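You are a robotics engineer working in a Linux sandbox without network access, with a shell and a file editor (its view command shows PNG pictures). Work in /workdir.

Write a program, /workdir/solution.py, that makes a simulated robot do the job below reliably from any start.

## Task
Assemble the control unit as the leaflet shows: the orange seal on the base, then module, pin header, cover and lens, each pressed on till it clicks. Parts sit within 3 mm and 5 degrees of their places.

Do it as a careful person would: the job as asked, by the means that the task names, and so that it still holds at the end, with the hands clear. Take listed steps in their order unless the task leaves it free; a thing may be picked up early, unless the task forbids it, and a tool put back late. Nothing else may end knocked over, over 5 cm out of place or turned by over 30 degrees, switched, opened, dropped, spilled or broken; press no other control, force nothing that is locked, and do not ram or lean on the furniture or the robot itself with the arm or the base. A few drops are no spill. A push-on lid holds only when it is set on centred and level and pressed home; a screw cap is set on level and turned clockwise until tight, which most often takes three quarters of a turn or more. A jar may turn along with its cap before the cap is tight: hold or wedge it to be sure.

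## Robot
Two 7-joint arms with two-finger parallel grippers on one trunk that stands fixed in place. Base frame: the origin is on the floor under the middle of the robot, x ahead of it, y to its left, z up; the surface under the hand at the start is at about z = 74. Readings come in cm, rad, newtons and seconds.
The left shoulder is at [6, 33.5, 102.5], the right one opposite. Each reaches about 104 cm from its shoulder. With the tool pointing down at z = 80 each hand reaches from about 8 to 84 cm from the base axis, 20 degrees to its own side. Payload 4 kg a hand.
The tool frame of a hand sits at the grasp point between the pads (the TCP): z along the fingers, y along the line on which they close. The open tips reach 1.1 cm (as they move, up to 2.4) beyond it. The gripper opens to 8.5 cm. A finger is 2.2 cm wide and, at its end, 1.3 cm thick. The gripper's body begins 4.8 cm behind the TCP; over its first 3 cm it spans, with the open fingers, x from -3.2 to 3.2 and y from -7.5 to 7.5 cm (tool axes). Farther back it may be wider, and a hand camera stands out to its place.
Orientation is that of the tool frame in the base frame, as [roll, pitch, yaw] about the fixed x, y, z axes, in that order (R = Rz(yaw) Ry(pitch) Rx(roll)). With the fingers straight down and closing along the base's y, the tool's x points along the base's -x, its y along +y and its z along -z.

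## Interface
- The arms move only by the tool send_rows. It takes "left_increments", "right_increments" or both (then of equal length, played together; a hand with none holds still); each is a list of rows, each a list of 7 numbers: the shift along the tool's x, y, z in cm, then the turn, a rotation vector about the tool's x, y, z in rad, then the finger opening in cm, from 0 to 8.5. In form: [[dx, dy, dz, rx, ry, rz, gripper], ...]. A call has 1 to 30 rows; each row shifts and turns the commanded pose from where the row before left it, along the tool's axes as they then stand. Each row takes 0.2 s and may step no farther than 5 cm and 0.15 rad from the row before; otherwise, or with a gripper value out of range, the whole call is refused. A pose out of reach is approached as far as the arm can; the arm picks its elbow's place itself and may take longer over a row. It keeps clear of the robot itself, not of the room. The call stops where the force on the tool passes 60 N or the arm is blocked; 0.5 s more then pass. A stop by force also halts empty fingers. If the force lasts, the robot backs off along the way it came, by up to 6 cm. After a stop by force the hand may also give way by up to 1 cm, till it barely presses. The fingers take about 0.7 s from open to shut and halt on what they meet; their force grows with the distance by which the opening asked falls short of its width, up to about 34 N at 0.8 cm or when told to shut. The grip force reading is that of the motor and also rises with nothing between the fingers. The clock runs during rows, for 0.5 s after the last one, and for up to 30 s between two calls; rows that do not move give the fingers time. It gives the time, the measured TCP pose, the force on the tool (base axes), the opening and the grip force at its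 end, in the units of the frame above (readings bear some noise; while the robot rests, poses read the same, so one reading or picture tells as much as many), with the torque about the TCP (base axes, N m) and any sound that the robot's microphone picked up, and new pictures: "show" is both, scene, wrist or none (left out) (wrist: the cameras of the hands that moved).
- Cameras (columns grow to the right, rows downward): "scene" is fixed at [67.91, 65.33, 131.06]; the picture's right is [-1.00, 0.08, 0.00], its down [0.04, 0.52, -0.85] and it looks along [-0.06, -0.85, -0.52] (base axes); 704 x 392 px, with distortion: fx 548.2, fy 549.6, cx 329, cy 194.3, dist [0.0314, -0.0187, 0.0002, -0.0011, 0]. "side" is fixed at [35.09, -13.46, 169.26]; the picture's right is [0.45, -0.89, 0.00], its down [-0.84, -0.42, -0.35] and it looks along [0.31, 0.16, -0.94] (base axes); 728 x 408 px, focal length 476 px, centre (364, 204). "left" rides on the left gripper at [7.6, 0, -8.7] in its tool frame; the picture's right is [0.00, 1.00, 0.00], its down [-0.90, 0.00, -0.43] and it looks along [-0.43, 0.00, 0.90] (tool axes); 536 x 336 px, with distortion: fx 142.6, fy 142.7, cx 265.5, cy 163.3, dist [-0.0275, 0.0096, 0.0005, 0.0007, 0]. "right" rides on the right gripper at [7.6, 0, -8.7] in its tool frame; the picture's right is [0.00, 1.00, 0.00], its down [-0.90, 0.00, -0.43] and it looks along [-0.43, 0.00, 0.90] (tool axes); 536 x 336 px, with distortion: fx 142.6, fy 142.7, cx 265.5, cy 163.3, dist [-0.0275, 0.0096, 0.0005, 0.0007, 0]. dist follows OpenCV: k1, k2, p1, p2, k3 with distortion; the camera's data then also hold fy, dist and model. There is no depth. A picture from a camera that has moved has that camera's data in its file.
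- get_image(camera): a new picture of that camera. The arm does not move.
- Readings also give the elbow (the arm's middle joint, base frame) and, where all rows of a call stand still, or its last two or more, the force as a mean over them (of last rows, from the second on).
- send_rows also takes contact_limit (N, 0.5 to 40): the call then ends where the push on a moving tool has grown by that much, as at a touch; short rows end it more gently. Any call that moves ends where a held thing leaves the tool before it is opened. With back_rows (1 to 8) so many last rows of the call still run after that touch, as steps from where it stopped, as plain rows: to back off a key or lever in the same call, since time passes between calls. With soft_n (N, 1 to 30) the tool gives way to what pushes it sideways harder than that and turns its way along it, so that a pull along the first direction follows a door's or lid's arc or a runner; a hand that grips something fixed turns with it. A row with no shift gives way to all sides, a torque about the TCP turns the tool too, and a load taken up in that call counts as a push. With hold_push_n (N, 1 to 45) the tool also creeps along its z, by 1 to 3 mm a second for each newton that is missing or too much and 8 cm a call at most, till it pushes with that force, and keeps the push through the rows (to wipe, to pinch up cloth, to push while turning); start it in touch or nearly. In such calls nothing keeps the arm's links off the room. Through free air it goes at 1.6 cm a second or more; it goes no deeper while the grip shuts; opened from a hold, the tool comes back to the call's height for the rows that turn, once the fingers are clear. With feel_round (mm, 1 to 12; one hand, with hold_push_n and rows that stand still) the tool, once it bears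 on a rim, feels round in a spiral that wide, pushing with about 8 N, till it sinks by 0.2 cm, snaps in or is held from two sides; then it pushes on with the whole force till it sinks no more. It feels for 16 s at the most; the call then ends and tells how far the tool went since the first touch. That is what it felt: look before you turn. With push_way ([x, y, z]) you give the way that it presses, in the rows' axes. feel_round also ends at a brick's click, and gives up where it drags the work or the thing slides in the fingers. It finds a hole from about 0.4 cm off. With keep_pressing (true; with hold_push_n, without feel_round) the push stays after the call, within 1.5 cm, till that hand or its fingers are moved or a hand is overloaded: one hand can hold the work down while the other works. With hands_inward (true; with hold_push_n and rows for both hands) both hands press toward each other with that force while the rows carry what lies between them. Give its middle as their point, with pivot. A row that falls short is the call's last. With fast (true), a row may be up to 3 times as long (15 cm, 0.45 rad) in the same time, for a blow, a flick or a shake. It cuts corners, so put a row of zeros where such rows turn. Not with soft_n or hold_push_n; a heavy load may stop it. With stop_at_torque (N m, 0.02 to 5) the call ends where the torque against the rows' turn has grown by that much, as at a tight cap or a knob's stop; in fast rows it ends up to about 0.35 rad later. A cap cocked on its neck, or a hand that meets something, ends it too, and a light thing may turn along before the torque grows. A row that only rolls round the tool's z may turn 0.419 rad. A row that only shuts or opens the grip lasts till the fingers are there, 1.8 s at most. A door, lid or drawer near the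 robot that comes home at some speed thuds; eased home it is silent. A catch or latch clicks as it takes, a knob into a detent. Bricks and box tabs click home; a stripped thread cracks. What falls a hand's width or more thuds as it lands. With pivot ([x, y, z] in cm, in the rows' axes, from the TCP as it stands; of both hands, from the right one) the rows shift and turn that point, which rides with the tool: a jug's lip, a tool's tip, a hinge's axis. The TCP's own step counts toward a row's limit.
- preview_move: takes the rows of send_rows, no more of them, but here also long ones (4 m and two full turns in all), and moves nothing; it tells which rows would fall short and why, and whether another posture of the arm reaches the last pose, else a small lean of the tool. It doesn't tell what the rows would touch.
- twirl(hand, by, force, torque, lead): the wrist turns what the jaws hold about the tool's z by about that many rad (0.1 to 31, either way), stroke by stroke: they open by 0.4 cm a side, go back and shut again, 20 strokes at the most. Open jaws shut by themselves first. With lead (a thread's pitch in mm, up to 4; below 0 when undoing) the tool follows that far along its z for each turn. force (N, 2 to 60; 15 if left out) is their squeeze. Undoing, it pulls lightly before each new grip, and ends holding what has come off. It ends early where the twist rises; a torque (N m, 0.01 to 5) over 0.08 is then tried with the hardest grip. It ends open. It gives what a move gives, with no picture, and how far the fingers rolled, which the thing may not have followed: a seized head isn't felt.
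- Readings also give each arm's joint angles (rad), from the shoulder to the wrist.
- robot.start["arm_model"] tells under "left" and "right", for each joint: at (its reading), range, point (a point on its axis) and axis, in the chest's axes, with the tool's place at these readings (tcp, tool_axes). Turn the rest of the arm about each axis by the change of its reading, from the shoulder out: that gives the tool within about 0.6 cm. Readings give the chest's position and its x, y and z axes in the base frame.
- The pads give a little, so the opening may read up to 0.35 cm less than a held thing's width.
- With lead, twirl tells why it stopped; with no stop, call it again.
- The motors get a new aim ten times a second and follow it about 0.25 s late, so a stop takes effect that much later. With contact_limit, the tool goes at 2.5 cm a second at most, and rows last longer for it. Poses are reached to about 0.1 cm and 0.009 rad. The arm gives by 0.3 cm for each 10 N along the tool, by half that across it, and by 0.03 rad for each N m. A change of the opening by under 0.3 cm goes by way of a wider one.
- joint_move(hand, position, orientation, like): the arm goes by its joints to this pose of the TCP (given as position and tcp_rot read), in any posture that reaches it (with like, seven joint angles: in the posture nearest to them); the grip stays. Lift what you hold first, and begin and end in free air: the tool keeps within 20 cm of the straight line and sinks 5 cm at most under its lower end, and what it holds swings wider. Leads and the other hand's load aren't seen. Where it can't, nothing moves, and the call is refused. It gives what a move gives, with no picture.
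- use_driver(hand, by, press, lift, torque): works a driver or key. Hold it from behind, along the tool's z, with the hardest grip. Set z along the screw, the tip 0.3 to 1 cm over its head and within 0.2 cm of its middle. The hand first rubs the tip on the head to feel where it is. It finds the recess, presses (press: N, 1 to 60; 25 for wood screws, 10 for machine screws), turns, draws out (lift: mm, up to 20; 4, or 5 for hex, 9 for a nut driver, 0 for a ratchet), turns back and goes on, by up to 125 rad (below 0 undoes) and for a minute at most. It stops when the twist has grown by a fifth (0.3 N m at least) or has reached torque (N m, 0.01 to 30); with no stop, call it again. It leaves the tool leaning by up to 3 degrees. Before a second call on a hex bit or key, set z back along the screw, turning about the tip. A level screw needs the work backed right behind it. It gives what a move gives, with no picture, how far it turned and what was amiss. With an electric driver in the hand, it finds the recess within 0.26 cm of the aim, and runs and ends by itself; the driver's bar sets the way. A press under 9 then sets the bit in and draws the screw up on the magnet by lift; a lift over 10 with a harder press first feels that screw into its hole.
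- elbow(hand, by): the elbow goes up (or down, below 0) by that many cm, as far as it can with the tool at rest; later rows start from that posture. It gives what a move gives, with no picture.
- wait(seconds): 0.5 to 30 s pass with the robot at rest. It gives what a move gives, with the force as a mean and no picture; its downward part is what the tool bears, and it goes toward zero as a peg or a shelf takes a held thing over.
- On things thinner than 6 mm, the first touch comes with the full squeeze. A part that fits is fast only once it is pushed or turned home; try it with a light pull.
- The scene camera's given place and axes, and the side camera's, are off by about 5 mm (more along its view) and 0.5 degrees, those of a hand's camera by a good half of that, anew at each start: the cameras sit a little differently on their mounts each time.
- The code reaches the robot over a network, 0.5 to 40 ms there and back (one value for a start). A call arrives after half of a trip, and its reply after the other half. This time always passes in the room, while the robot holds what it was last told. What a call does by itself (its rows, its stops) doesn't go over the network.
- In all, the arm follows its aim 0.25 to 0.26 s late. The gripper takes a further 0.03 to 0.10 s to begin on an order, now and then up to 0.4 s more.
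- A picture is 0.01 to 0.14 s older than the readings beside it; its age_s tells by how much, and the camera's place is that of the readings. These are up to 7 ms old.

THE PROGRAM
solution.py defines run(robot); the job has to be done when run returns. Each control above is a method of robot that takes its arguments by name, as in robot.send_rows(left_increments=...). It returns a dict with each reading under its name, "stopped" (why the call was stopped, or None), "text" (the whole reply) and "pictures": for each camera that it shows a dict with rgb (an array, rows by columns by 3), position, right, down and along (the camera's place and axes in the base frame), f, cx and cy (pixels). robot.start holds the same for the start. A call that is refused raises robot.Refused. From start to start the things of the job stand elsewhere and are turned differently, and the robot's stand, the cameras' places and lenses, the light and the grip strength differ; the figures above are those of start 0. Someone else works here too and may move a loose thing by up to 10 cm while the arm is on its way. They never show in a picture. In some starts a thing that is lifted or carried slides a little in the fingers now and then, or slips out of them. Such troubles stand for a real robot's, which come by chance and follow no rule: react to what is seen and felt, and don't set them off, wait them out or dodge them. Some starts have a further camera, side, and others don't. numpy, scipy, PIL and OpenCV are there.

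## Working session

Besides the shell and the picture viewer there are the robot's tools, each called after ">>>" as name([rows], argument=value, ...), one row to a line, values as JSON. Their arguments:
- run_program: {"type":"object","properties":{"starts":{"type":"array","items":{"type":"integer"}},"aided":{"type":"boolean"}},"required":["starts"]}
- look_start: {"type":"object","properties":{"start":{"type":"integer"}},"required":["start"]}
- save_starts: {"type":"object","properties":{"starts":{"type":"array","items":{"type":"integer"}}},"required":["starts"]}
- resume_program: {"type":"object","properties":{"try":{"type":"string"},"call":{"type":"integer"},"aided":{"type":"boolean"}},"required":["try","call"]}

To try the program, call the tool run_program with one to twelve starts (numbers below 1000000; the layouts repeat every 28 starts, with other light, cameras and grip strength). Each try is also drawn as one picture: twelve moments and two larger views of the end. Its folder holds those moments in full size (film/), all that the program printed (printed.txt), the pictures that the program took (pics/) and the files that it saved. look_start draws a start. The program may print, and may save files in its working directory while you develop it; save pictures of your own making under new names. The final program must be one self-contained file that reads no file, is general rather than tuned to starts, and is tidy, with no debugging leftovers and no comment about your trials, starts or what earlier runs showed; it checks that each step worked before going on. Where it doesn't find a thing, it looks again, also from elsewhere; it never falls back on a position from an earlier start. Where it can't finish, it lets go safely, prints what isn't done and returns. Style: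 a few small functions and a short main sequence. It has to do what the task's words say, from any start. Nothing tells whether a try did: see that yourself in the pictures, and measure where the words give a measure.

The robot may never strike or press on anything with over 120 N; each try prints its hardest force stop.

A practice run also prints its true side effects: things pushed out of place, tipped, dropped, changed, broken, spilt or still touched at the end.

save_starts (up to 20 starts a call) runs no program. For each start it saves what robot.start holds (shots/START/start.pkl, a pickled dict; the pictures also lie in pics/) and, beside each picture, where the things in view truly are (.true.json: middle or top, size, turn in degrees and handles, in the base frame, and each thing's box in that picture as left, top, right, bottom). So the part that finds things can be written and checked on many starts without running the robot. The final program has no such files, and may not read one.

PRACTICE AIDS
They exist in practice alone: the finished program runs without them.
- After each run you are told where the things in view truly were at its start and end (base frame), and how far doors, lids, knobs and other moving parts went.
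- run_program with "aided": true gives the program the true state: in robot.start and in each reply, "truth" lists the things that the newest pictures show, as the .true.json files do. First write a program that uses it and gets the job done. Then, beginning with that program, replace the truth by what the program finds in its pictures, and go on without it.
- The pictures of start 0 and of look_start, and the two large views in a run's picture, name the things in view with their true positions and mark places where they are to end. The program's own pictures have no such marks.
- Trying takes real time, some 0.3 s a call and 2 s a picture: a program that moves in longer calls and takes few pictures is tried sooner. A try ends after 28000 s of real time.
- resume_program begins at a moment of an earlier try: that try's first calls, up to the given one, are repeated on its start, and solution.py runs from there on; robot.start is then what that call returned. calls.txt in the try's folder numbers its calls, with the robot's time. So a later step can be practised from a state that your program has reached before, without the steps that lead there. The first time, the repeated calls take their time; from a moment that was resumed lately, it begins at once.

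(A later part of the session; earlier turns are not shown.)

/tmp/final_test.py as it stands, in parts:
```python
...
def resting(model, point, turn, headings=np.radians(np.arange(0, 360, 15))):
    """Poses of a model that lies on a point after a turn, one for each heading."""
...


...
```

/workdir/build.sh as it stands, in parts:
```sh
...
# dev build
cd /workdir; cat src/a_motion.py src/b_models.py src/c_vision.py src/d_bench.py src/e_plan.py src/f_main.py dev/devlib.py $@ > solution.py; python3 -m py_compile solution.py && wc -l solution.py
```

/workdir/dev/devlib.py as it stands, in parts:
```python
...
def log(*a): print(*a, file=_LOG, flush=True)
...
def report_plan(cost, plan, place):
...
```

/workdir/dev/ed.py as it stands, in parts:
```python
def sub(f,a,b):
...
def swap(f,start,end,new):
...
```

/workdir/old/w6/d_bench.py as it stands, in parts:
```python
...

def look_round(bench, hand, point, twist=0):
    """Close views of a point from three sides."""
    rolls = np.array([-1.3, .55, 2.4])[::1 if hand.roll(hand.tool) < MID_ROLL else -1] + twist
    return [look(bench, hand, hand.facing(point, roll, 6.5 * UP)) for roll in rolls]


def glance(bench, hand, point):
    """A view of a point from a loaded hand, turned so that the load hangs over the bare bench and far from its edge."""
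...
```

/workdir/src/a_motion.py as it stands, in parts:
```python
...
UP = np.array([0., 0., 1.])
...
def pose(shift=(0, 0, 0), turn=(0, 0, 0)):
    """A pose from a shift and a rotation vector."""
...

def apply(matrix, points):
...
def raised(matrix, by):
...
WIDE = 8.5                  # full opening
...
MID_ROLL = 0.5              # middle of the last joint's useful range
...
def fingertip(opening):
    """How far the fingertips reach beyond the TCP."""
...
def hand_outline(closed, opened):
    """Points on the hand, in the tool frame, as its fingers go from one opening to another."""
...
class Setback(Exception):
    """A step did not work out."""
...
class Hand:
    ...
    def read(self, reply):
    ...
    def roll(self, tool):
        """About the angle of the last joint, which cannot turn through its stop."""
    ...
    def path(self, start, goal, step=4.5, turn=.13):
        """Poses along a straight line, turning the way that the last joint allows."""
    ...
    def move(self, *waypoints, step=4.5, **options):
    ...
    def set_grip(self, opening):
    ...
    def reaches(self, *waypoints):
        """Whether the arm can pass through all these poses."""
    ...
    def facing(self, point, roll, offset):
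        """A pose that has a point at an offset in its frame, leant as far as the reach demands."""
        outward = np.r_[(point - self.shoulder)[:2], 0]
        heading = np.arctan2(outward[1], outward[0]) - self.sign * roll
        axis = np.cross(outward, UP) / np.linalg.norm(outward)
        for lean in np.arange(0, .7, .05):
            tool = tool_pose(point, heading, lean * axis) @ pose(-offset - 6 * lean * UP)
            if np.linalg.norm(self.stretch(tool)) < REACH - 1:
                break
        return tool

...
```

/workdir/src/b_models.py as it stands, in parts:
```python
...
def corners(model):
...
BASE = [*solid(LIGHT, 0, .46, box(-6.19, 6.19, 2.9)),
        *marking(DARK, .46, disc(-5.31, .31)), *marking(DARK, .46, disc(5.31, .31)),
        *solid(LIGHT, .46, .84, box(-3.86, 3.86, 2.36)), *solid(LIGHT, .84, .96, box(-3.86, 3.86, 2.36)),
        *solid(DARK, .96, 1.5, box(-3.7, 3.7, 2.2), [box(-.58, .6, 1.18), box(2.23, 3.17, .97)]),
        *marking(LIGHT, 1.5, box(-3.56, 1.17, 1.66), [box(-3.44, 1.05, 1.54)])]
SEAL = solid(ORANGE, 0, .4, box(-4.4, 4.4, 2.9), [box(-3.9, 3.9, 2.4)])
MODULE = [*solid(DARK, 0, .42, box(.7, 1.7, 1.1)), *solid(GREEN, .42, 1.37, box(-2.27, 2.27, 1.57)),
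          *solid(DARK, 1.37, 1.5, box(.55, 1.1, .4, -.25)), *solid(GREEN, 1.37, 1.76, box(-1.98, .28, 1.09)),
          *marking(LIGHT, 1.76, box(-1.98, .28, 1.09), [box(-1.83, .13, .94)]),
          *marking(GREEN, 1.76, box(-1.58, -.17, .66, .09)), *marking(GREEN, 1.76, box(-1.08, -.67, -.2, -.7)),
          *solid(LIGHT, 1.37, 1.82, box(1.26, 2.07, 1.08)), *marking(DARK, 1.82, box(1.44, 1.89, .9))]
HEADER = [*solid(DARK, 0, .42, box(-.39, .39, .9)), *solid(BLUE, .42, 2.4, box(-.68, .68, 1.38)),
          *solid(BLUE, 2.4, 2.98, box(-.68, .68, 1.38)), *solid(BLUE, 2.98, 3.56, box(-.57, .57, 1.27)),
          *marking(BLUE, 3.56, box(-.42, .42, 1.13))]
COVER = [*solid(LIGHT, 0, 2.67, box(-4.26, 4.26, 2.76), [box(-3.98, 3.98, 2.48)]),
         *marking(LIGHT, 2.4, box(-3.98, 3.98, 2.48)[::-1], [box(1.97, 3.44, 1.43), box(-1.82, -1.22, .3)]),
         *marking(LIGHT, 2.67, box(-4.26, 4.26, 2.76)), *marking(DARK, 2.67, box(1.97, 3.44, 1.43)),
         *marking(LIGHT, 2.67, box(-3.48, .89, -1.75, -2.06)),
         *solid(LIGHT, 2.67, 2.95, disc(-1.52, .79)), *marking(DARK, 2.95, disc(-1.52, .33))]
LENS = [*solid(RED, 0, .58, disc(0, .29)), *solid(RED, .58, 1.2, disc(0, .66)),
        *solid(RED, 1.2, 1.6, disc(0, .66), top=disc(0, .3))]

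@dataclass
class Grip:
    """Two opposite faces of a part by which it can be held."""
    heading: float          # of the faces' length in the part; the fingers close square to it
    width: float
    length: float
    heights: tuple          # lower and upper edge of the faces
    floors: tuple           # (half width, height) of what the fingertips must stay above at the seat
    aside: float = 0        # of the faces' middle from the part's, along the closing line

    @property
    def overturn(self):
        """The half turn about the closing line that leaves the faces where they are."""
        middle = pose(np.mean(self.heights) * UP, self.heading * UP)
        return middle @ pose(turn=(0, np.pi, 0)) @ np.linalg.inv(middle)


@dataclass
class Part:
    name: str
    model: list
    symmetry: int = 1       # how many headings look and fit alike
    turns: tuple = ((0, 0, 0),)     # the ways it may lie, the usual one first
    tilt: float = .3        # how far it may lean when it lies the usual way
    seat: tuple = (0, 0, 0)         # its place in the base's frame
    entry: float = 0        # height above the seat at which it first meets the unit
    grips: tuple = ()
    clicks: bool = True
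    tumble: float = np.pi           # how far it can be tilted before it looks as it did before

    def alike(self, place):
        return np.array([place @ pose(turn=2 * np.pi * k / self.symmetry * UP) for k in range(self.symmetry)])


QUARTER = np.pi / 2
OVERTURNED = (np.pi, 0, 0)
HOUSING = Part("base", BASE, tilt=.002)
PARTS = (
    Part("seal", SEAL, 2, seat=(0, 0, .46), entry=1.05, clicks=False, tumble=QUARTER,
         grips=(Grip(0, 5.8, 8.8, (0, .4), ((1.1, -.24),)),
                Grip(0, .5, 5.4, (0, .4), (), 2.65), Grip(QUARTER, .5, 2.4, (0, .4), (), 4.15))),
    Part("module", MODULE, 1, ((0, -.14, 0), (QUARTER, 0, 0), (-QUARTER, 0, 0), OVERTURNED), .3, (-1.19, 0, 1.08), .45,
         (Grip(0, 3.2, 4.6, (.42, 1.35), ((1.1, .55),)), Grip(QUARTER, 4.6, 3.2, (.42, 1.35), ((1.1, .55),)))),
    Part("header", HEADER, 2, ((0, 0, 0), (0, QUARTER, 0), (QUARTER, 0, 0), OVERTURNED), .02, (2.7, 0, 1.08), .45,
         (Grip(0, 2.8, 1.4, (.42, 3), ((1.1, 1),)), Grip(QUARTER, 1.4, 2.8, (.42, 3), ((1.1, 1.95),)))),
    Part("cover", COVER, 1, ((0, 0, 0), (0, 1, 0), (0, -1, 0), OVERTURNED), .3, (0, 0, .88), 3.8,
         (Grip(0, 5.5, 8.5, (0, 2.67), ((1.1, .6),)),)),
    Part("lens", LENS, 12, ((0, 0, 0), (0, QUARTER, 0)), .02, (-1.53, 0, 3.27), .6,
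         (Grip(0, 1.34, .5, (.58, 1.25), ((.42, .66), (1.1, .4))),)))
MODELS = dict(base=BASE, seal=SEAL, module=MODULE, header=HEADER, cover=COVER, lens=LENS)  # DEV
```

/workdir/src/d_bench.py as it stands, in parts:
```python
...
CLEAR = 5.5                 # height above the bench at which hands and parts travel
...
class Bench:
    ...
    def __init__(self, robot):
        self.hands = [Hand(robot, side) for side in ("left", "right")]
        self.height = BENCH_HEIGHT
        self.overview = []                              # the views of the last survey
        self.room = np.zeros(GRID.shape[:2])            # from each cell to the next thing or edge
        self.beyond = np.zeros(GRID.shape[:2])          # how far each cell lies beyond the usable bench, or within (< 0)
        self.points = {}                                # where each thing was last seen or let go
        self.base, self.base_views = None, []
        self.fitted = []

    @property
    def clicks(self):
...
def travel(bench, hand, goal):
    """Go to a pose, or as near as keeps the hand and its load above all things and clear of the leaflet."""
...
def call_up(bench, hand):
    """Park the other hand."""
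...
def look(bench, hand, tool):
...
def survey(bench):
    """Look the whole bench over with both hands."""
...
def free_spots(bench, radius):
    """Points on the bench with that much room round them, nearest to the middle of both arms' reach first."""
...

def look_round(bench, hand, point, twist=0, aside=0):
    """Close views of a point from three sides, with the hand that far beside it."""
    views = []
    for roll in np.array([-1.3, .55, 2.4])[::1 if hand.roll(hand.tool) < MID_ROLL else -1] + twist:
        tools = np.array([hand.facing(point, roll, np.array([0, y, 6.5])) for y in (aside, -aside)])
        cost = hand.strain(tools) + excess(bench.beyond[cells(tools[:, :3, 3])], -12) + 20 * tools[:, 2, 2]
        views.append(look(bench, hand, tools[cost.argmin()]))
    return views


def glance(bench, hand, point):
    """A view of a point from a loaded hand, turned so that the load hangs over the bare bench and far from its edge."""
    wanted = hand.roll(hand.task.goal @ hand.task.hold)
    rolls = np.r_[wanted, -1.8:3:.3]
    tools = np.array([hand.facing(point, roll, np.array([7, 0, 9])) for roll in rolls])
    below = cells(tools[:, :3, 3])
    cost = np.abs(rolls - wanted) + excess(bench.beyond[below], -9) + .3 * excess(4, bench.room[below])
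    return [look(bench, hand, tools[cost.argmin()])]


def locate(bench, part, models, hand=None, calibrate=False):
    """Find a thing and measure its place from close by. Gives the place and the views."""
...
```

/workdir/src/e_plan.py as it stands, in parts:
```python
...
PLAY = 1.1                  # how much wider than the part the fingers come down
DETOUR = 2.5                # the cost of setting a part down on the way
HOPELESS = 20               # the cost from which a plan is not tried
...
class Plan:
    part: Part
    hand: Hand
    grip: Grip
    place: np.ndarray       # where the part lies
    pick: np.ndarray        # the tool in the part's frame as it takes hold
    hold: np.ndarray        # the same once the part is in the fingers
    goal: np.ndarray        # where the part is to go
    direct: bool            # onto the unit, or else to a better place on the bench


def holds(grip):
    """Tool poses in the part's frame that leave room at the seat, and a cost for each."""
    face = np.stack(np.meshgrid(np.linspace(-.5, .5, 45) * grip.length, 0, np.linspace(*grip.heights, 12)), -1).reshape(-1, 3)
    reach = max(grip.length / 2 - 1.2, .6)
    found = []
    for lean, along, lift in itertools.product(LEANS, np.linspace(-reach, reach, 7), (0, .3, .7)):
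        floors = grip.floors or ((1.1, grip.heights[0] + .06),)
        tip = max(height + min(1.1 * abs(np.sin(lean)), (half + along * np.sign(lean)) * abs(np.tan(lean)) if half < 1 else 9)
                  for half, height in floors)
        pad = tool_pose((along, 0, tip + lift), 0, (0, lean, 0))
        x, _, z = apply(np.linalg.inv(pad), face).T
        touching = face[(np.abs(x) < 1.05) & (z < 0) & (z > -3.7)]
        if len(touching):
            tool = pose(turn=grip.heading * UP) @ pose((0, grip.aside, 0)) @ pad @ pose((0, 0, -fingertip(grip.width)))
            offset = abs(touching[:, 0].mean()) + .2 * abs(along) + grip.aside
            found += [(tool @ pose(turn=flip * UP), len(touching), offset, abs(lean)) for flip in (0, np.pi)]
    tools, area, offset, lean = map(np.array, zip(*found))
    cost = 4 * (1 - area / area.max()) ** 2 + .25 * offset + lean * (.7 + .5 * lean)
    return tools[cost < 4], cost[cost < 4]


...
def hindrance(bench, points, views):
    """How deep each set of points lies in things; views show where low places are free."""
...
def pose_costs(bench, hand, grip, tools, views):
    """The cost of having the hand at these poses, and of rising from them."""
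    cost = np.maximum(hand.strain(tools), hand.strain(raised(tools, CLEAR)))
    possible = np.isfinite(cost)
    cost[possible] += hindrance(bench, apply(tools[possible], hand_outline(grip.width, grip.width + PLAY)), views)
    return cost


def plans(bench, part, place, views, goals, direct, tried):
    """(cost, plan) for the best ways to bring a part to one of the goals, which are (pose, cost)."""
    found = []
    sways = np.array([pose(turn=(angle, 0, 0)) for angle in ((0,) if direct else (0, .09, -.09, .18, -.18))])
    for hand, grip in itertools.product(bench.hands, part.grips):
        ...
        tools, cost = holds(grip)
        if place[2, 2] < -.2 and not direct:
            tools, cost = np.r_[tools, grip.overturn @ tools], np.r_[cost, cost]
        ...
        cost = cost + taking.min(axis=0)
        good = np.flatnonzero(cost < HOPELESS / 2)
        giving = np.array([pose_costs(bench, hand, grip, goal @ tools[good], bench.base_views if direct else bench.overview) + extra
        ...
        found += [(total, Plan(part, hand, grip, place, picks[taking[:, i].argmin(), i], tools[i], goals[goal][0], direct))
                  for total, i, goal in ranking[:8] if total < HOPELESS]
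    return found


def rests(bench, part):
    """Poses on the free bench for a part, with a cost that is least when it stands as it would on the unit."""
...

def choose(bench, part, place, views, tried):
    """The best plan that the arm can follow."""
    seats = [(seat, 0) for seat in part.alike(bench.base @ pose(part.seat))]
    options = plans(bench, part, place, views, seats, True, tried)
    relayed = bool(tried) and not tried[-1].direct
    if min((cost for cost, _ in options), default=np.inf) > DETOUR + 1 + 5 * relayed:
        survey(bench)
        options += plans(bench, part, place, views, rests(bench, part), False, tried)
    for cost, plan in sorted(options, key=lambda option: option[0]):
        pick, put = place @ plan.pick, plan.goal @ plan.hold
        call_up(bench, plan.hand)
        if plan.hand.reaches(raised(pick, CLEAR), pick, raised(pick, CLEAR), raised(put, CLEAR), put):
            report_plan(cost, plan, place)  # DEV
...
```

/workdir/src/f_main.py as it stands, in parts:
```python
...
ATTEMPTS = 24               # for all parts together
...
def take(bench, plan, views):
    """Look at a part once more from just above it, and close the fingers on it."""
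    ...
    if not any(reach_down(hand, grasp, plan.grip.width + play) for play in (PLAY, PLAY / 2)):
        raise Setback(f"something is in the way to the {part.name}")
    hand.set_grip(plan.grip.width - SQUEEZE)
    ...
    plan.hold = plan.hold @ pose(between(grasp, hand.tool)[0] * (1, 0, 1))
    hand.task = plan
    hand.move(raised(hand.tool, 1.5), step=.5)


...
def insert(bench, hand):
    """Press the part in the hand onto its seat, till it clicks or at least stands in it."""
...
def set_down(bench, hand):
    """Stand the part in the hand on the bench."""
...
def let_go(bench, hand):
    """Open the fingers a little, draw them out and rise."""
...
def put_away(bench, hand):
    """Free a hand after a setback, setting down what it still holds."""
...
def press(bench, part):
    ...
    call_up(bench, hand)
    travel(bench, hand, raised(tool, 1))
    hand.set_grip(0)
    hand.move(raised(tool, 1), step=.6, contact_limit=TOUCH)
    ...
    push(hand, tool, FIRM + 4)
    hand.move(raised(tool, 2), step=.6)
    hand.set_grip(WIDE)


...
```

```bash
cd /workdir; python3 - <<'EOF'
import sys; sys.path.insert(0,'dev')
from ed import *
swap('d_bench.py','def look_round','def glance','''def look_round(bench, hand, point, twist=0):
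    """Close views of a point from three sides."""
    rolls = np.array([-1.3, .55, 2.4])[::1 if hand.roll(hand.tool) < MID_ROLL else -1] + twist
    return [look(bench, hand, hand.facing(point, roll, 6.5 * UP)) for roll in rolls]


''')
sub('a_motion.py','@ pose(-offset - 6 * lean * UP)','@ pose(-offset * (1 + .9 * lean * UP))')
swap('b_models.py','@dataclass\nclass Grip','@dataclass\nclass Part','''@dataclass
class Grip:
    """Two opposite faces of a part by which it can be held."""
    frame: np.ndarray       # in the part's, with x along the faces and y along the line on which the fingers close
    width: float
    length: float
    heights: tuple          # lower and upper edge of the faces
    floors: tuple = ()      # (half width, height) of what the fingertips must stay above at the seat, if fit for that

    @property
    def overturn(self):
        """The half turn about the closing line that leaves the faces where they are."""
        middle = self.frame @ pose(np.mean(self.heights) * UP)
        return middle @ pose(turn=(0, np.pi, 0)) @ np.linalg.inv(middle)


''')
sub('b_models.py','''    tumble: float = np.pi           # how far it can be tilted before it looks as it did before
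''','''    tumble: float = np.pi           # how far it can be tilted before it looks as it did before
    two_faced: bool = False         # whether it looks the same from above when it stands upside down
''')
swap('b_models.py','OVERTURNED = ','MODELS =','''OVERTURNED = (np.pi, 0, 0)
BY_SIDES, BY_ENDS = pose(), pose(turn=QUARTER * UP)
BY_TOP_AND_FOOT = pose(turn=-QUARTER * UP) @ pose(turn=(QUARTER, 0, 0))
HOUSING = Part("base", BASE, tilt=.002)
PARTS = (
    Part("seal", SEAL, 2, seat=(0, 0, .46), entry=1.05, clicks=False, tumble=QUARTER,
         grips=(Grip(BY_SIDES, 5.8, 8.8, (0, .4), ((1.1, -.24),)),
                Grip(BY_SIDES @ pose((0, 2.65, 0)), .5, 5.4, (0, .4)), Grip(BY_ENDS @ pose((0, 4.15, 0)), .5, 2.4, (0, .4)))),
    Part("module", MODULE, 1, ((0, -.14, 0), (QUARTER, 0, 0), (-QUARTER, 0, 0), OVERTURNED), .3, (-1.19, 0, 1.08), .45,
         (Grip(BY_SIDES, 3.2, 4.6, (.42, 1.35), ((1.1, .55),)), Grip(BY_ENDS, 4.6, 3.2, (.42, 1.35), ((1.1, .55),)))),
    Part("header", HEADER, 2, ((0, 0, 0), (0, QUARTER, 0), (QUARTER, 0, 0), OVERTURNED), .02, (2.7, 0, 1.08), .45,
         (Grip(BY_SIDES, 2.8, 1.4, (.42, 3), ((1.1, 1),)), Grip(BY_ENDS, 1.4, 2.8, (.42, 3), ((1.1, 1.95),)),
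          Grip(pose(1.78 * UP) @ BY_TOP_AND_FOOT, 3.55, 1.8, (-.4, .4)))),
    Part("cover", COVER, 1, ((0, 0, 0), (0, 1, 0), (0, -1, 0), OVERTURNED), .3, (0, 0, .88), 3.8,
         (Grip(BY_SIDES, 5.5, 8.5, (0, 2.67), ((1.1, .6),)),)),
    Part("lens", LENS, 12, ((0, 0, 0), (0, QUARTER, 0)), .02, (-1.53, 0, 3.27), .6, two_faced=True,
         grips=(Grip(BY_SIDES, 1.34, .5, (.58, 1.25), ((.42, .66), (1.1, .4))),
                Grip(pose(.85 * UP) @ BY_TOP_AND_FOOT, 1.7, .5, (-.5, .3)))))
''')
sub('e_plan.py','''            tool = pose(turn=grip.heading * UP) @ pose((0, grip.aside, 0)) @ pad @ pose((0, 0, -fingertip(grip.width)))
            offset = abs(touching[:, 0].mean()) + .2 * abs(along) + grip.aside
''','''            tool = grip.frame @ pad @ pose((0, 0, -fingertip(grip.width)))
            offset = abs(touching[:, 0].mean()) + .2 * abs(along) + np.hypot(*grip.frame[:2, 3])
''')
sub('e_plan.py','''    cost[possible] += hindrance(bench, apply(tools[possible], hand_outline(grip.width, grip.width + PLAY)), views)
''','''    points = apply(tools[possible], hand_outline(grip.width, grip.width + PLAY))
    cost[possible] += bench.caution * hindrance(bench, points, views)
''')
sub('e_plan.py','if place[2, 2] < -.2 and not direct:','if place[2, 2] < .2 and not direct:')
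sub('e_plan.py','good = np.flatnonzero(cost < HOPELESS / 2)','good = np.flatnonzero(cost < bench.caution * HOPELESS / 2)')
sub('e_plan.py','for total, i, goal in ranking[:8] if total < HOPELESS]','for total, i, goal in ranking[:8] if total < bench.caution * HOPELESS]')
swap('e_plan.py','def choose','    for cost, plan in sorted','''def choose(bench, part, place, views, tried):
    """The best plan that the arm can follow. A part that may have landed upside down unseen is first laid on its side."""
    taken = [plan for plan in tried if plan.taken]
    relayed = bool(taken) and not taken[-1].direct
    doubtful = part.two_faced and bool(taken) and not relayed and place[2, 2] > .8
    seats = [(seat, 0) for seat in part.alike(bench.base @ pose(part.seat))]
    options = [] if doubtful else plans(bench, part, place, views, seats, True, tried)
    if min((cost for cost, _ in options), default=np.inf) > DETOUR + 1 + 5 * relayed:
        survey(bench)
        goals = [(rest, cost) for rest, cost in rests(bench, part) if not doubtful or rest[2, 2] < .5]
        options += plans(bench, part, place, views, goals, False, tried)
''')
sub('e_plan.py','''    direct: bool            # onto the unit, or else to a better place on the bench
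''','''    direct: bool            # onto the unit, or else to a better place on the bench
    taken: bool = False     # whether the fingers got hold of the part
''')
sub('d_bench.py','''        self.fitted = []
''','''        self.fitted = []
        self.caution = 1                                # grows while the fingers keep meeting things
''')
sub('f_main.py','''        raise Setback(f"something is in the way''','''        bench.caution += 2
        raise Setback(f"something is in the way''')
sub('f_main.py','''    hand.task = plan
''','''    hand.task, plan.taken, bench.caution = plan, True, 1
''')
sub('f_main.py','''    travel(bench, hand, raised(tool, 1))
    hand.set_grip(0)''','''    travel(bench, hand, raised(tool, 3))
    hand.set_grip(0)''')
sub('f_main.py','''    hand.move(raised(tool, 2), step=.6)
    hand.set_grip(WIDE)''','''    hand.move(raised(tool, 3), step=.6)
    hand.set_grip(WIDE)''')
EOF
cat > dev/x7.py <<'EOF'

# scenario: lens or header put upside down or against the unit
import os
_START = int(os.getcwd().split('start')[-1]); _RNG = np.random.default_rng(_START); _DONE = set(); ATTEMPTS = 14
OVER = {11, 14, 15, 4}; LENSWALL = {8, 10, 12, 25, 27}
def relay(bench, part, goals, only=None):
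    place, views = locate(bench, part, [part.model]); survey(bench)
    grips = part.grips
    if only is not None: part.grips = (grips[only],)
    options = plans(bench, part, place, views, [(g, 0) for g in goals()], False, []); part.grips = grips
    for cost, plan in sorted(options, key=lambda option: option[0]):
        pick, put = place @ plan.pick, plan.goal @ plan.hold
        call_up(bench, plan.hand)
        if plan.hand.reaches(raised(pick, CLEAR), pick, raised(pick, CLEAR), raised(put, CLEAR), put):
            report_plan(cost, plan, place); log('SCENARIO relay', part.name)
            try: take(bench, plan, views); set_down(bench, plan.hand); let_go(bench, plan.hand)
            except Setback as e: log('SETBACK', e); put_away(bench, plan.hand)
            return plan
    log('SCENARIO no plan')
_bring = bring
def bring(bench, part, tried):
    if part.name not in _DONE and part.name == ('lens' if _START in OVER | LENSWALL else 'header'):
        _DONE.add(part.name); H = np.arange(12) * np.pi / 6
        free = lambda turn: lambda: resting(part.model, free_spots(bench, 5)[0], turn, H)
        plan = relay(bench, part, free((0, QUARTER, 0)))
        if _START in OVER:
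            plan = relay(bench, part, free((0, np.pi, 0))) or plan
        else:
            half = np.ptp(corners(part.model)[:, 1]) / 2; h = np.arctan2(bench.base[1, 0], bench.base[0, 0])
            plan = relay(bench, part, lambda: [p for s in (1, -1) for p in resting(part.model, np.r_[apply(bench.base, np.array([[_RNG.uniform(-2, 2), s * (3.1 + half), 0]]))[0, :2], bench.height], (0, QUARTER, 0), [h, h + np.pi])], -1) or plan
        if plan: plan.direct = plan.taken = True; tried.append(plan)
        log('SCENARIO done')
    _bring(bench, part, tried)
EOF
./build.sh dev/x7.py; cat > /tmp/t.py <<'EOF'
import sys;sys.path.insert(0,'/workdir/dev')
from vis import *
for f in ('d_bench','e_plan'): exec(open(f'/workdir/src/{f}.py').read())
np.set_printoptions(precision=2,suppress=True)
for p in PARTS:
    for g in p.grips:
        t,c=holds(g);i=c.argmin();print(p.name,g.width,len(c),c[i].round(2),t[i][:3,3],'y',t[i][:3,1],'z',t[i][:3,2])
print(resting(LENS,np.array([0,0,0.]),(0,QUARTER,0),[0])[0]@holds(PARTS[4].grips[1])[0][holds(PARTS[4].grips[1])[1].argmin()])
EOF
python3 /tmp/t.py
```

```text
1309 solution.py
seal 5.8 388 0.0 [0.   0.   1.69] y [ 0. -1.  0.] z [ 0.  0. -1.]
seal 0.5 128 0.66 [0.   2.65 2.48] y [ 0. -1.  0.] z [ 0.  0. -1.]
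seal 0.5 104 1.04 [-4.15  0.    2.48] y [ 1. -0.  0.] z [ 0.  0. -1.]
module 3.2 470 0.0 [0.   0.   2.89] y [ 0. -1.  0.] z [ 0.  0. -1.]
module 4.6 474 0.0 [0.  0.  2.7] y [ 1. -0.  0.] z [ 0.  0. -1.]
header 2.8 730 0.0 [0.   0.   3.37] y [ 0. -1.  0.] z [ 0.  0. -1.]
header 1.4 634 0.0 [0.   0.   4.37] y [ 1. -0.  0.] z [ 0.  0. -1.]
header 3.55 378 0.0 [-1.96 -0.    1.78] y [-0. -0. -1.] z [ 1.  0. -0.]
cover 5.5 782 0.19 [0.  0.  2.6] y [ 0. -1.  0.] z [ 0.  0. -1.]
lens 1.34 352 0.11 [0.   0.   3.09] y [ 0. -1.  0.] z [ 0.  0. -1.]
lens 1.7 354 0.0 [-1.97 -0.    0.85] y [-0. -0. -1.] z [ 1.  0. -0.]
[[ 0.   -1.    0.    0.05]
 [-1.   -0.    0.   -0.  ]
 [-0.    0.   -1.    2.63]
 [ 0.    0.    0.    1.  ]]
```

>>> run_program(starts=[4,8,10,12,25,27,11,14,15,29,30,31], aided=true)

```text
start 4: the program ran to its end; ended at 727 s after 470 calls; force stops 0; side effects: none; picture: runs/023_start4/film.png
truly, at the start (base frame, cm): housing base middle [71.0, -6.4, 74.7], turned -118.0 degrees; frame seal middle [57.7, 26.0, 74.2], turned -121.0 degrees; driver module middle [72.2, 5.0, 75.3], turned -10.0 degrees; pin header middle [58.2, -1.5, 75.8], turned 111.0 degrees; housing cover middle [54.5, -28.5, 75.5], turned -47.0 degrees; signal lens middle [57.8, -17.1, 74.8], turned -1.0 degrees; seal rest middle [56.5, 8.0, 74.5], turned -90.0 degrees; lens stand middle [69.5, -29.0, 74.6], turned -90.0 degrees; header stand middle [68.5, 9.0, 74.6], turned -90.0 degrees
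truly, at the end (base frame, cm): housing base middle [70.7, -6.4, 74.7], turned -118.0 degrees; frame seal middle [70.7, -6.5, 74.7], turned -118.0 degrees; driver module middle [71.3, -5.3, 76.0], turned -118.0 degrees; pin header middle [69.4, -8.8, 76.8], turned 63.0 degrees; housing cover middle [70.7, -6.4, 76.4], turned -117.0 degrees; signal lens middle [71.4, -5.1, 78.2], turned 148.0 degrees; lens stand middle [69.5, -29.0, 74.6], turned -90.0 degrees
The control unit is assembled.

start 8: the program ran to its end; ended at 1006 s after 624 calls; force stops 0; side effects: none; picture: runs/023_start8/film.png
truly, at the start (base frame, cm): housing base middle [58.6, -24.5, 74.7], turned 10.0 degrees; frame seal middle [60.3, 13.6, 75.1], turned -36.0 degrees; driver module middle [61.3, 28.8, 74.8], turned -139.0 degrees; pin header middle [60.9, -7.8, 75.8], turned -112.0 degrees; housing cover middle [67.5, -5.4, 75.5], turned -99.0 degrees; signal lens middle [74.2, -3.9, 74.8], turned 152.0 degrees; seal rest middle [56.6, 14.5, 74.5], turned -92.0 degrees; header stand middle [73.5, 14.0, 74.6], turned -90.0 degrees; lens stand middle [74.5, -24.0, 74.6], turned -90.0 degrees
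truly, at the end (base frame, cm): housing base middle [58.5, -24.7, 74.7], turned 10.0 degrees; frame seal middle [58.6, -24.7, 74.7], turned 10.0 degrees; driver module middle [57.4, -24.9, 76.0], turned 10.0 degrees; pin header middle [61.2, -24.3, 76.8], turned -170.0 degrees; housing cover middle [58.5, -24.7, 76.4], turned 10.0 degrees; signal lens middle [57.1, -25.0, 78.2], turned 26.0 degrees
Trying again: the seal has slipped out of the fingers.
Trying again: the fingers missed the lens.
Trying again: the fingers missed the lens.
Trying again: the lens has slipped out of the fingers.
The control unit is assembled.

start 10: the program ran to its end; ended at 810 s after 546 calls; force stops 0; side effects: none; picture: runs/023_start10/film.png
truly, at the start (base frame, cm): housing base middle [66.5, -1.0, 74.7], turned 166.0 degrees; frame seal middle [53.0, -8.9, 74.2], turned -48.0 degrees; driver module middle [61.7, 28.5, 74.8], turned -174.0 degrees; pin header middle [58.9, 21.3, 75.8], turned 171.0 degrees; housing cover middle [55.8, -24.2, 75.5], turned 168.0 degrees; signal lens middle [61.8, -35.7, 74.8], turned 137.0 degrees; lens stand middle [69.5, -24.0, 74.6], turned -90.0 degrees; seal rest middle [56.5, 13.0, 74.5], turned -90.0 degrees; header stand middle [68.5, 14.0, 74.6], turned -90.0 degrees
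truly, at the end (base frame, cm): housing base middle [66.6, -0.8, 74.7], turned 167.0 degrees; frame seal middle [66.6, -0.9, 74.7], turned -13.0 degrees; driver module middle [67.7, -1.1, 76.0], turned 167.0 degrees; pin header middle [63.9, -0.2, 76.8], turned 167.0 degrees; housing cover middle [66.6, -0.8, 76.4], turned 167.0 degrees; signal lens middle [68.0, -1.2, 78.2], turned 170.0 degrees
Trying again: the fingers missed the lens.
Trying again: the lens is no longer where it was.
The control unit is assembled.

start 12: the program ran to its end; ended at 1444 s after 971 calls; force stops 0; side effects: none; picture: runs/023_start12/film.png
truly, at the start (base frame, cm): housing base middle [65.7, -7.7, 74.7], turned 5.0 degrees; frame seal middle [62.3, -17.2, 74.2], turned -157.0 degrees; driver module middle [72.1, 12.0, 75.4], turned 32.0 degrees; pin header middle [76.2, 0.1, 75.8], turned -173.0 degrees; housing cover middle [51.0, -2.4, 75.5], turned -140.0 degrees; signal lens middle [62.7, -34.9, 74.8], turned -161.0 degrees; seal rest middle [56.5, 8.0, 74.5], turned -90.0 degrees; header stand middle [68.9, 12.3, 74.6], turned -109.0 degrees; lens stand middle [69.5, -29.0, 74.6], turned -90.0 degrees
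truly, at the end (base frame, cm): housing base middle [65.8, -7.7, 74.7], turned 5.0 degrees; frame seal middle [65.8, -7.7, 74.7], turned -176.0 degrees; driver module middle [64.6, -7.7, 76.0], turned 4.0 degrees; pin header middle [68.5, -7.4, 76.8], turned -175.0 degrees; housing cover middle [65.8, -7.7, 76.4], turned 4.0 degrees; signal lens middle [64.3, -7.8, 78.2], turned 99.0 degrees; lens stand middle [69.5, -29.0, 74.6], turned -90.0 degrees
Trying again: the fingers missed the header.
Trying again: the fingers missed the header.
Trying again: the cover has slipped out of the fingers.
Trying again: the lens has slipped out of the fingers.
Trying again: the lens has slipped out of the fingers.
The control unit is assembled.

start 25: the program ran to its end; ended at 936 s after 599 calls; force stops 0; side effects: none; picture: runs/023_start25/film.png
truly, at the start (base frame, cm): housing base middle [56.1, -8.8, 74.7], turned -84.0 degrees; frame seal middle [65.9, 11.5, 74.2], turned 87.0 degrees; driver module middle [62.6, 35.5, 74.8], turned -158.0 degrees; pin header middle [58.3, 5.7, 75.8], turned -64.0 degrees; housing cover middle [63.8, -23.4, 75.5], turned 96.0 degrees; signal lens middle [74.6, 8.4, 74.8], turned -176.0 degrees; seal rest middle [61.5, 23.0, 74.5], turned -90.0 degrees; lens stand middle [74.5, -14.0, 74.6], turned -90.0 degrees; header stand middle [73.5, 24.0, 74.6], turned -90.0 degrees
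truly, at the end (base frame, cm): housing base middle [55.8, -8.3, 74.7], turned -85.0 degrees; frame seal middle [55.8, -8.3, 74.7], turned 95.0 degrees; driver module middle [55.7, -7.1, 76.0], turned -85.0 degrees; pin header middle [56.0, -11.0, 76.8], turned 96.0 degrees; housing cover middle [55.8, -8.3, 76.4], turned -85.0 degrees; signal lens middle [55.6, -6.8, 78.2], turned 7.0 degrees; seal rest middle [61.5, 23.0, 74.5], turned -90.0 degrees
Trying again: something is in the way to the lens.
The control unit is assembled.

start 27: the program ran to its end; ended at 899 s after 594 calls; force stops 0; side effects: none; picture: runs/023_start27/film.png
truly, at the start (base frame, cm): housing base middle [47.0, -24.6, 74.7], turned 177.0 degrees; frame seal middle [48.0, 12.0, 75.0], turned 78.0 degrees; driver module middle [71.0, 22.4, 74.8], turned 53.0 degrees; pin header middle [60.6, -15.7, 75.8], turned 46.0 degrees; housing cover middle [44.8, -11.9, 75.5], turned 147.0 degrees; signal lens middle [66.6, -2.5, 74.8], turned 168.0 degrees; seal rest middle [51.5, 13.0, 74.5], turned -90.0 degrees; header stand middle [63.5, 14.0, 74.6], turned -90.0 degrees; lens stand middle [64.5, -24.0, 74.6], turned -90.0 degrees; control unit leaflet middle [90.8, -8.3, 87.3], turned -85.0 degrees
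truly, at the end (base frame, cm): housing base middle [47.2, -24.6, 74.7], turned 177.0 degrees; frame seal middle [47.2, -24.6, 74.7], turned -3.0 degrees; driver module middle [48.4, -24.7, 76.0], turned 177.0 degrees; pin header middle [44.5, -24.5, 76.8], turned -4.0 degrees; housing cover middle [47.2, -24.6, 76.4], turned 177.0 degrees; signal lens middle [48.7, -24.7, 78.2], turned -14.0 degrees; lens stand middle [64.5, -24.0, 74.6], turned -90.0 degrees
The control unit is assembled.

start 11: the program ran to its end; ended at 1313 s after 860 calls; force stops 0; side effects: none; picture: runs/023_start11/film.png
truly, at the start (base frame, cm): housing base middle [61.0, 3.6, 74.7], turned -174.0 degrees; frame seal middle [47.7, 7.1, 74.2], turned 118.0 degrees; driver module middle [46.8, 29.6, 74.8], turned -44.0 degrees; pin header middle [69.2, 39.6, 75.8], turned -53.0 degrees; housing cover middle [59.3, -7.0, 75.5], turned 95.0 degrees; signal lens middle [64.1, 15.5, 74.8], turned -63.0 degrees; seal rest middle [56.5, 28.0, 74.5], turned -90.0 degrees; header stand middle [68.5, 29.0, 74.6], turned -90.0 degrees; lens stand middle [69.5, -9.0, 74.6], turned -90.0 degrees; control unit leaflet middle [88.5, 13.0, 87.3], turned -84.0 degrees
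truly, at the end (base frame, cm): housing base middle [60.6, 3.4, 74.7], turned -176.0 degrees; frame seal middle [60.6, 3.5, 74.7], turned 4.0 degrees; driver module middle [61.8, 3.5, 76.0], turned -176.0 degrees; pin header middle [57.9, 3.2, 76.8], turned -176.0 degrees; housing cover middle [60.6, 3.4, 76.4], turned -175.0 degrees; signal lens middle [62.1, 3.5, 78.2], turned -142.0 degrees; seal rest middle [56.5, 28.0, 74.5], turned -90.0 degrees; brass stem middle [68.5, -80.5, 77.3], turned -90.0 degrees; header stand middle [68.5, 29.0, 74.6], turned -90.0 degrees; brass stem middle [68.5, -85.5, 77.3], turned -90.0 degrees; stem stand middle [65.5, -88.0, 74.9], turned -90.0 degrees
Trying again: the fingers missed the lens.
Trying again: the fingers missed the lens.
Trying again: the fingers missed the lens.
Trying again: the lens has slipped out of the fingers.
Trying again: something is in the way to the lens.
The control unit is assembled.

start 14: the program ran to its end; ended at 1539 s after 990 calls; force stops 0; side effects: none; picture: runs/023_start14/film.png
truly, at the start (base frame, cm): housing base middle [63.0, -12.4, 74.7], turned 151.0 degrees; frame seal middle [60.5, 22.9, 74.2], turned -171.0 degrees; driver module middle [74.3, -13.9, 74.8], turned -116.0 degrees; pin header middle [48.4, -0.1, 75.8], turned -25.0 degrees; housing cover middle [58.1, -32.2, 75.5], turned -143.0 degrees; signal lens middle [57.5, -25.1, 74.8], turned 19.0 degrees; lens stand middle [69.5, -24.0, 74.6], turned -90.0 degrees; seal rest middle [56.5, 13.0, 74.5], turned -90.0 degrees; header stand middle [68.5, 14.0, 74.6], turned -90.0 degrees
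truly, at the end (base frame, cm): housing base middle [63.1, -12.3, 74.7], turned 151.0 degrees; frame seal middle [63.1, -12.4, 74.7], turned 151.0 degrees; driver module middle [64.1, -12.9, 76.0], turned 151.0 degrees; pin header middle [60.7, -11.0, 76.8], turned -29.0 degrees; housing cover middle [63.1, -12.3, 76.4], turned 151.0 degrees; signal lens middle [62.1, -32.0, 74.8], turned 41.0 degrees
Trying again: the fingers missed the lens.
Trying again: the fingers missed the lens.
Trying again: the fingers missed the lens.
Trying again: the fingers missed the lens.
Trying again: the fingers missed the lens.
Trying again: the fingers missed the lens.
Trying again: the fingers missed the lens.
Trying again: the fingers missed the lens.
Trying again: the fingers missed the lens.
Trying again: the fingers missed the lens.
Not fitted: lens.

start 15: the program ran to its end; ended at 1053 s after 677 calls; force stops 0; side effects: none; picture: runs/023_start15/film.png
truly, at the start (base frame, cm): housing base middle [57.3, -5.2, 74.7], turned 135.0 degrees; frame seal middle [48.6, 18.2, 74.2], turned -151.0 degrees; driver module middle [69.7, 19.8, 75.3], turned -13.0 degrees; pin header middle [60.2, 30.6, 75.8], turned -127.0 degrees; housing cover middle [60.5, 10.9, 75.5], turned -123.0 degrees; signal lens middle [57.3, -15.2, 74.8], turned 164.0 degrees; seal rest middle [56.5, 23.0, 74.5], turned -90.0 degrees; header stand middle [72.7, 19.3, 74.6], turned -95.0 degrees; lens stand middle [69.5, -14.0, 74.6], turned -90.0 degrees
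truly, at the end (base frame, cm): housing base middle [57.6, -5.0, 74.7], turned 135.0 degrees; frame seal middle [57.5, -5.0, 74.7], turned 135.0 degrees; driver module middle [58.4, -5.8, 76.0], turned 135.0 degrees; pin header middle [55.7, -3.1, 76.8], turned 135.0 degrees; housing cover middle [57.6, -5.0, 76.4], turned 136.0 degrees; signal lens middle [58.6, -6.0, 78.2], turned 34.0 degrees; seal rest middle [56.5, 23.0, 74.5], turned -90.0 degrees; brass stem middle [68.5, -85.5, 77.3], turned -90.0 degrees
Trying again: the seal has slipped out of the fingers.
Trying again: the base is not to be seen.
Trying again: the header has slipped out of the fingers.
The control unit is assembled.

start 29: the program ran to its end; ended at 771 s after 521 calls; force stops 0; side effects: none; picture: runs/023_start29/film.png
truly, at the start (base frame, cm): housing base middle [56.8, -9.0, 74.7], turned -112.0 degrees; frame seal middle [59.3, 22.5, 74.9], turned -87.0 degrees; driver module middle [63.3, 4.7, 74.8], turned -54.0 degrees; pin header middle [73.2, 2.5, 75.8], turned -35.0 degrees; housing cover middle [48.2, 7.1, 75.5], turned -139.0 degrees; signal lens middle [68.4, -5.3, 74.8], turned 40.0 degrees; seal rest middle [55.7, 24.7, 74.5], turned -96.0 degrees; header stand middle [68.5, 24.0, 74.6], turned -90.0 degrees; lens stand middle [69.5, -14.0, 74.6], turned -90.0 degrees
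truly, at the end (base frame, cm): housing base middle [56.9, -8.7, 74.7], turned -113.0 degrees; frame seal middle [56.9, -8.8, 74.7], turned -112.0 degrees; driver module middle [57.3, -7.6, 76.0], turned -113.0 degrees; pin header middle [55.8, -11.2, 76.8], turned -112.0 degrees; housing cover middle [56.9, -8.7, 76.4], turned -113.0 degrees; signal lens middle [57.5, -7.4, 78.2], turned -29.0 degrees; seal rest middle [55.7, 24.7, 74.5], turned -96.0 degrees; brass stem middle [68.5, -85.5, 77.3], turned -90.0 degrees; header stand middle [68.5, 24.0, 74.6], turned -90.0 degrees
The control unit is assembled.

start 30: the program ran to its end; ended at 904 s after 589 calls; force stops 0; side effects: none; picture: runs/023_start30/film.png
truly, at the start (base frame, cm): housing base middle [48.8, 6.2, 74.7], turned 42.0 degrees; frame seal middle [67.8, 26.2, 74.5], turned 86.0 degrees; driver module middle [65.3, 16.2, 75.0], turned -89.0 degrees; pin header middle [53.9, -9.1, 75.8], turned -119.0 degrees; housing cover middle [67.6, -30.9, 75.5], turned 52.0 degrees; signal lens middle [66.3, -12.0, 74.8], turned -106.0 degrees; seal rest middle [51.5, 18.0, 74.5], turned -90.0 degrees; lens stand middle [64.5, -19.0, 74.6], turned -90.0 degrees; header stand middle [62.1, 24.3, 74.6], turned -81.0 degrees; control unit leaflet middle [86.6, -11.4, 87.3], turned -95.0 degrees
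truly, at the end (base frame, cm): housing base middle [48.8, 6.1, 74.7], turned 42.0 degrees; frame seal middle [48.8, 6.1, 74.7], turned 41.0 degrees; driver module middle [47.9, 5.3, 76.0], turned 41.0 degrees; pin header middle [50.8, 7.8, 76.8], turned -137.0 degrees; housing cover middle [48.8, 6.1, 76.4], turned 42.0 degrees; signal lens middle [47.6, 5.1, 78.2], turned -79.0 degrees; header stand middle [62.1, 24.3, 74.6], turned -81.0 degrees; seal rest middle [51.5, 18.0, 74.5], turned -90.0 degrees
The control unit is assembled.

start 31: the program ran to its end; ended at 965 s after 617 calls; force stops 0; side effects: none; picture: runs/023_start31/film.png
truly, at the start (base frame, cm): housing base middle [45.8, -23.9, 74.7], turned 1.0 degrees; frame seal middle [49.8, 25.7, 74.2], turned 60.0 degrees; driver module middle [49.0, 2.2, 74.8], turned -27.0 degrees; pin header middle [50.4, -4.5, 75.8], turned -6.0 degrees; housing cover middle [57.8, -11.4, 75.5], turned 158.0 degrees; signal lens middle [69.7, -25.7, 74.8], turned 97.0 degrees; seal rest middle [51.5, 13.0, 74.5], turned -90.0 degrees; header stand middle [63.5, 14.0, 74.6], turned -90.0 degrees; lens stand middle [64.5, -24.0, 74.6], turned -90.0 degrees
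truly, at the end (base frame, cm): housing base middle [45.8, -23.7, 74.7], turned 0.0 degrees; frame seal middle [45.8, -23.8, 74.7], turned 0.0 degrees; driver module middle [44.6, -23.7, 76.0], turned 0.0 degrees; pin header middle [48.5, -23.7, 76.8], turned 0.0 degrees; housing cover middle [45.8, -23.7, 76.4], turned 0.0 degrees; signal lens middle [44.3, -23.7, 78.2], turned 109.0 degrees; lens stand middle [64.5, -24.0, 74.6], turned -90.0 degrees
The control unit is assembled.
```

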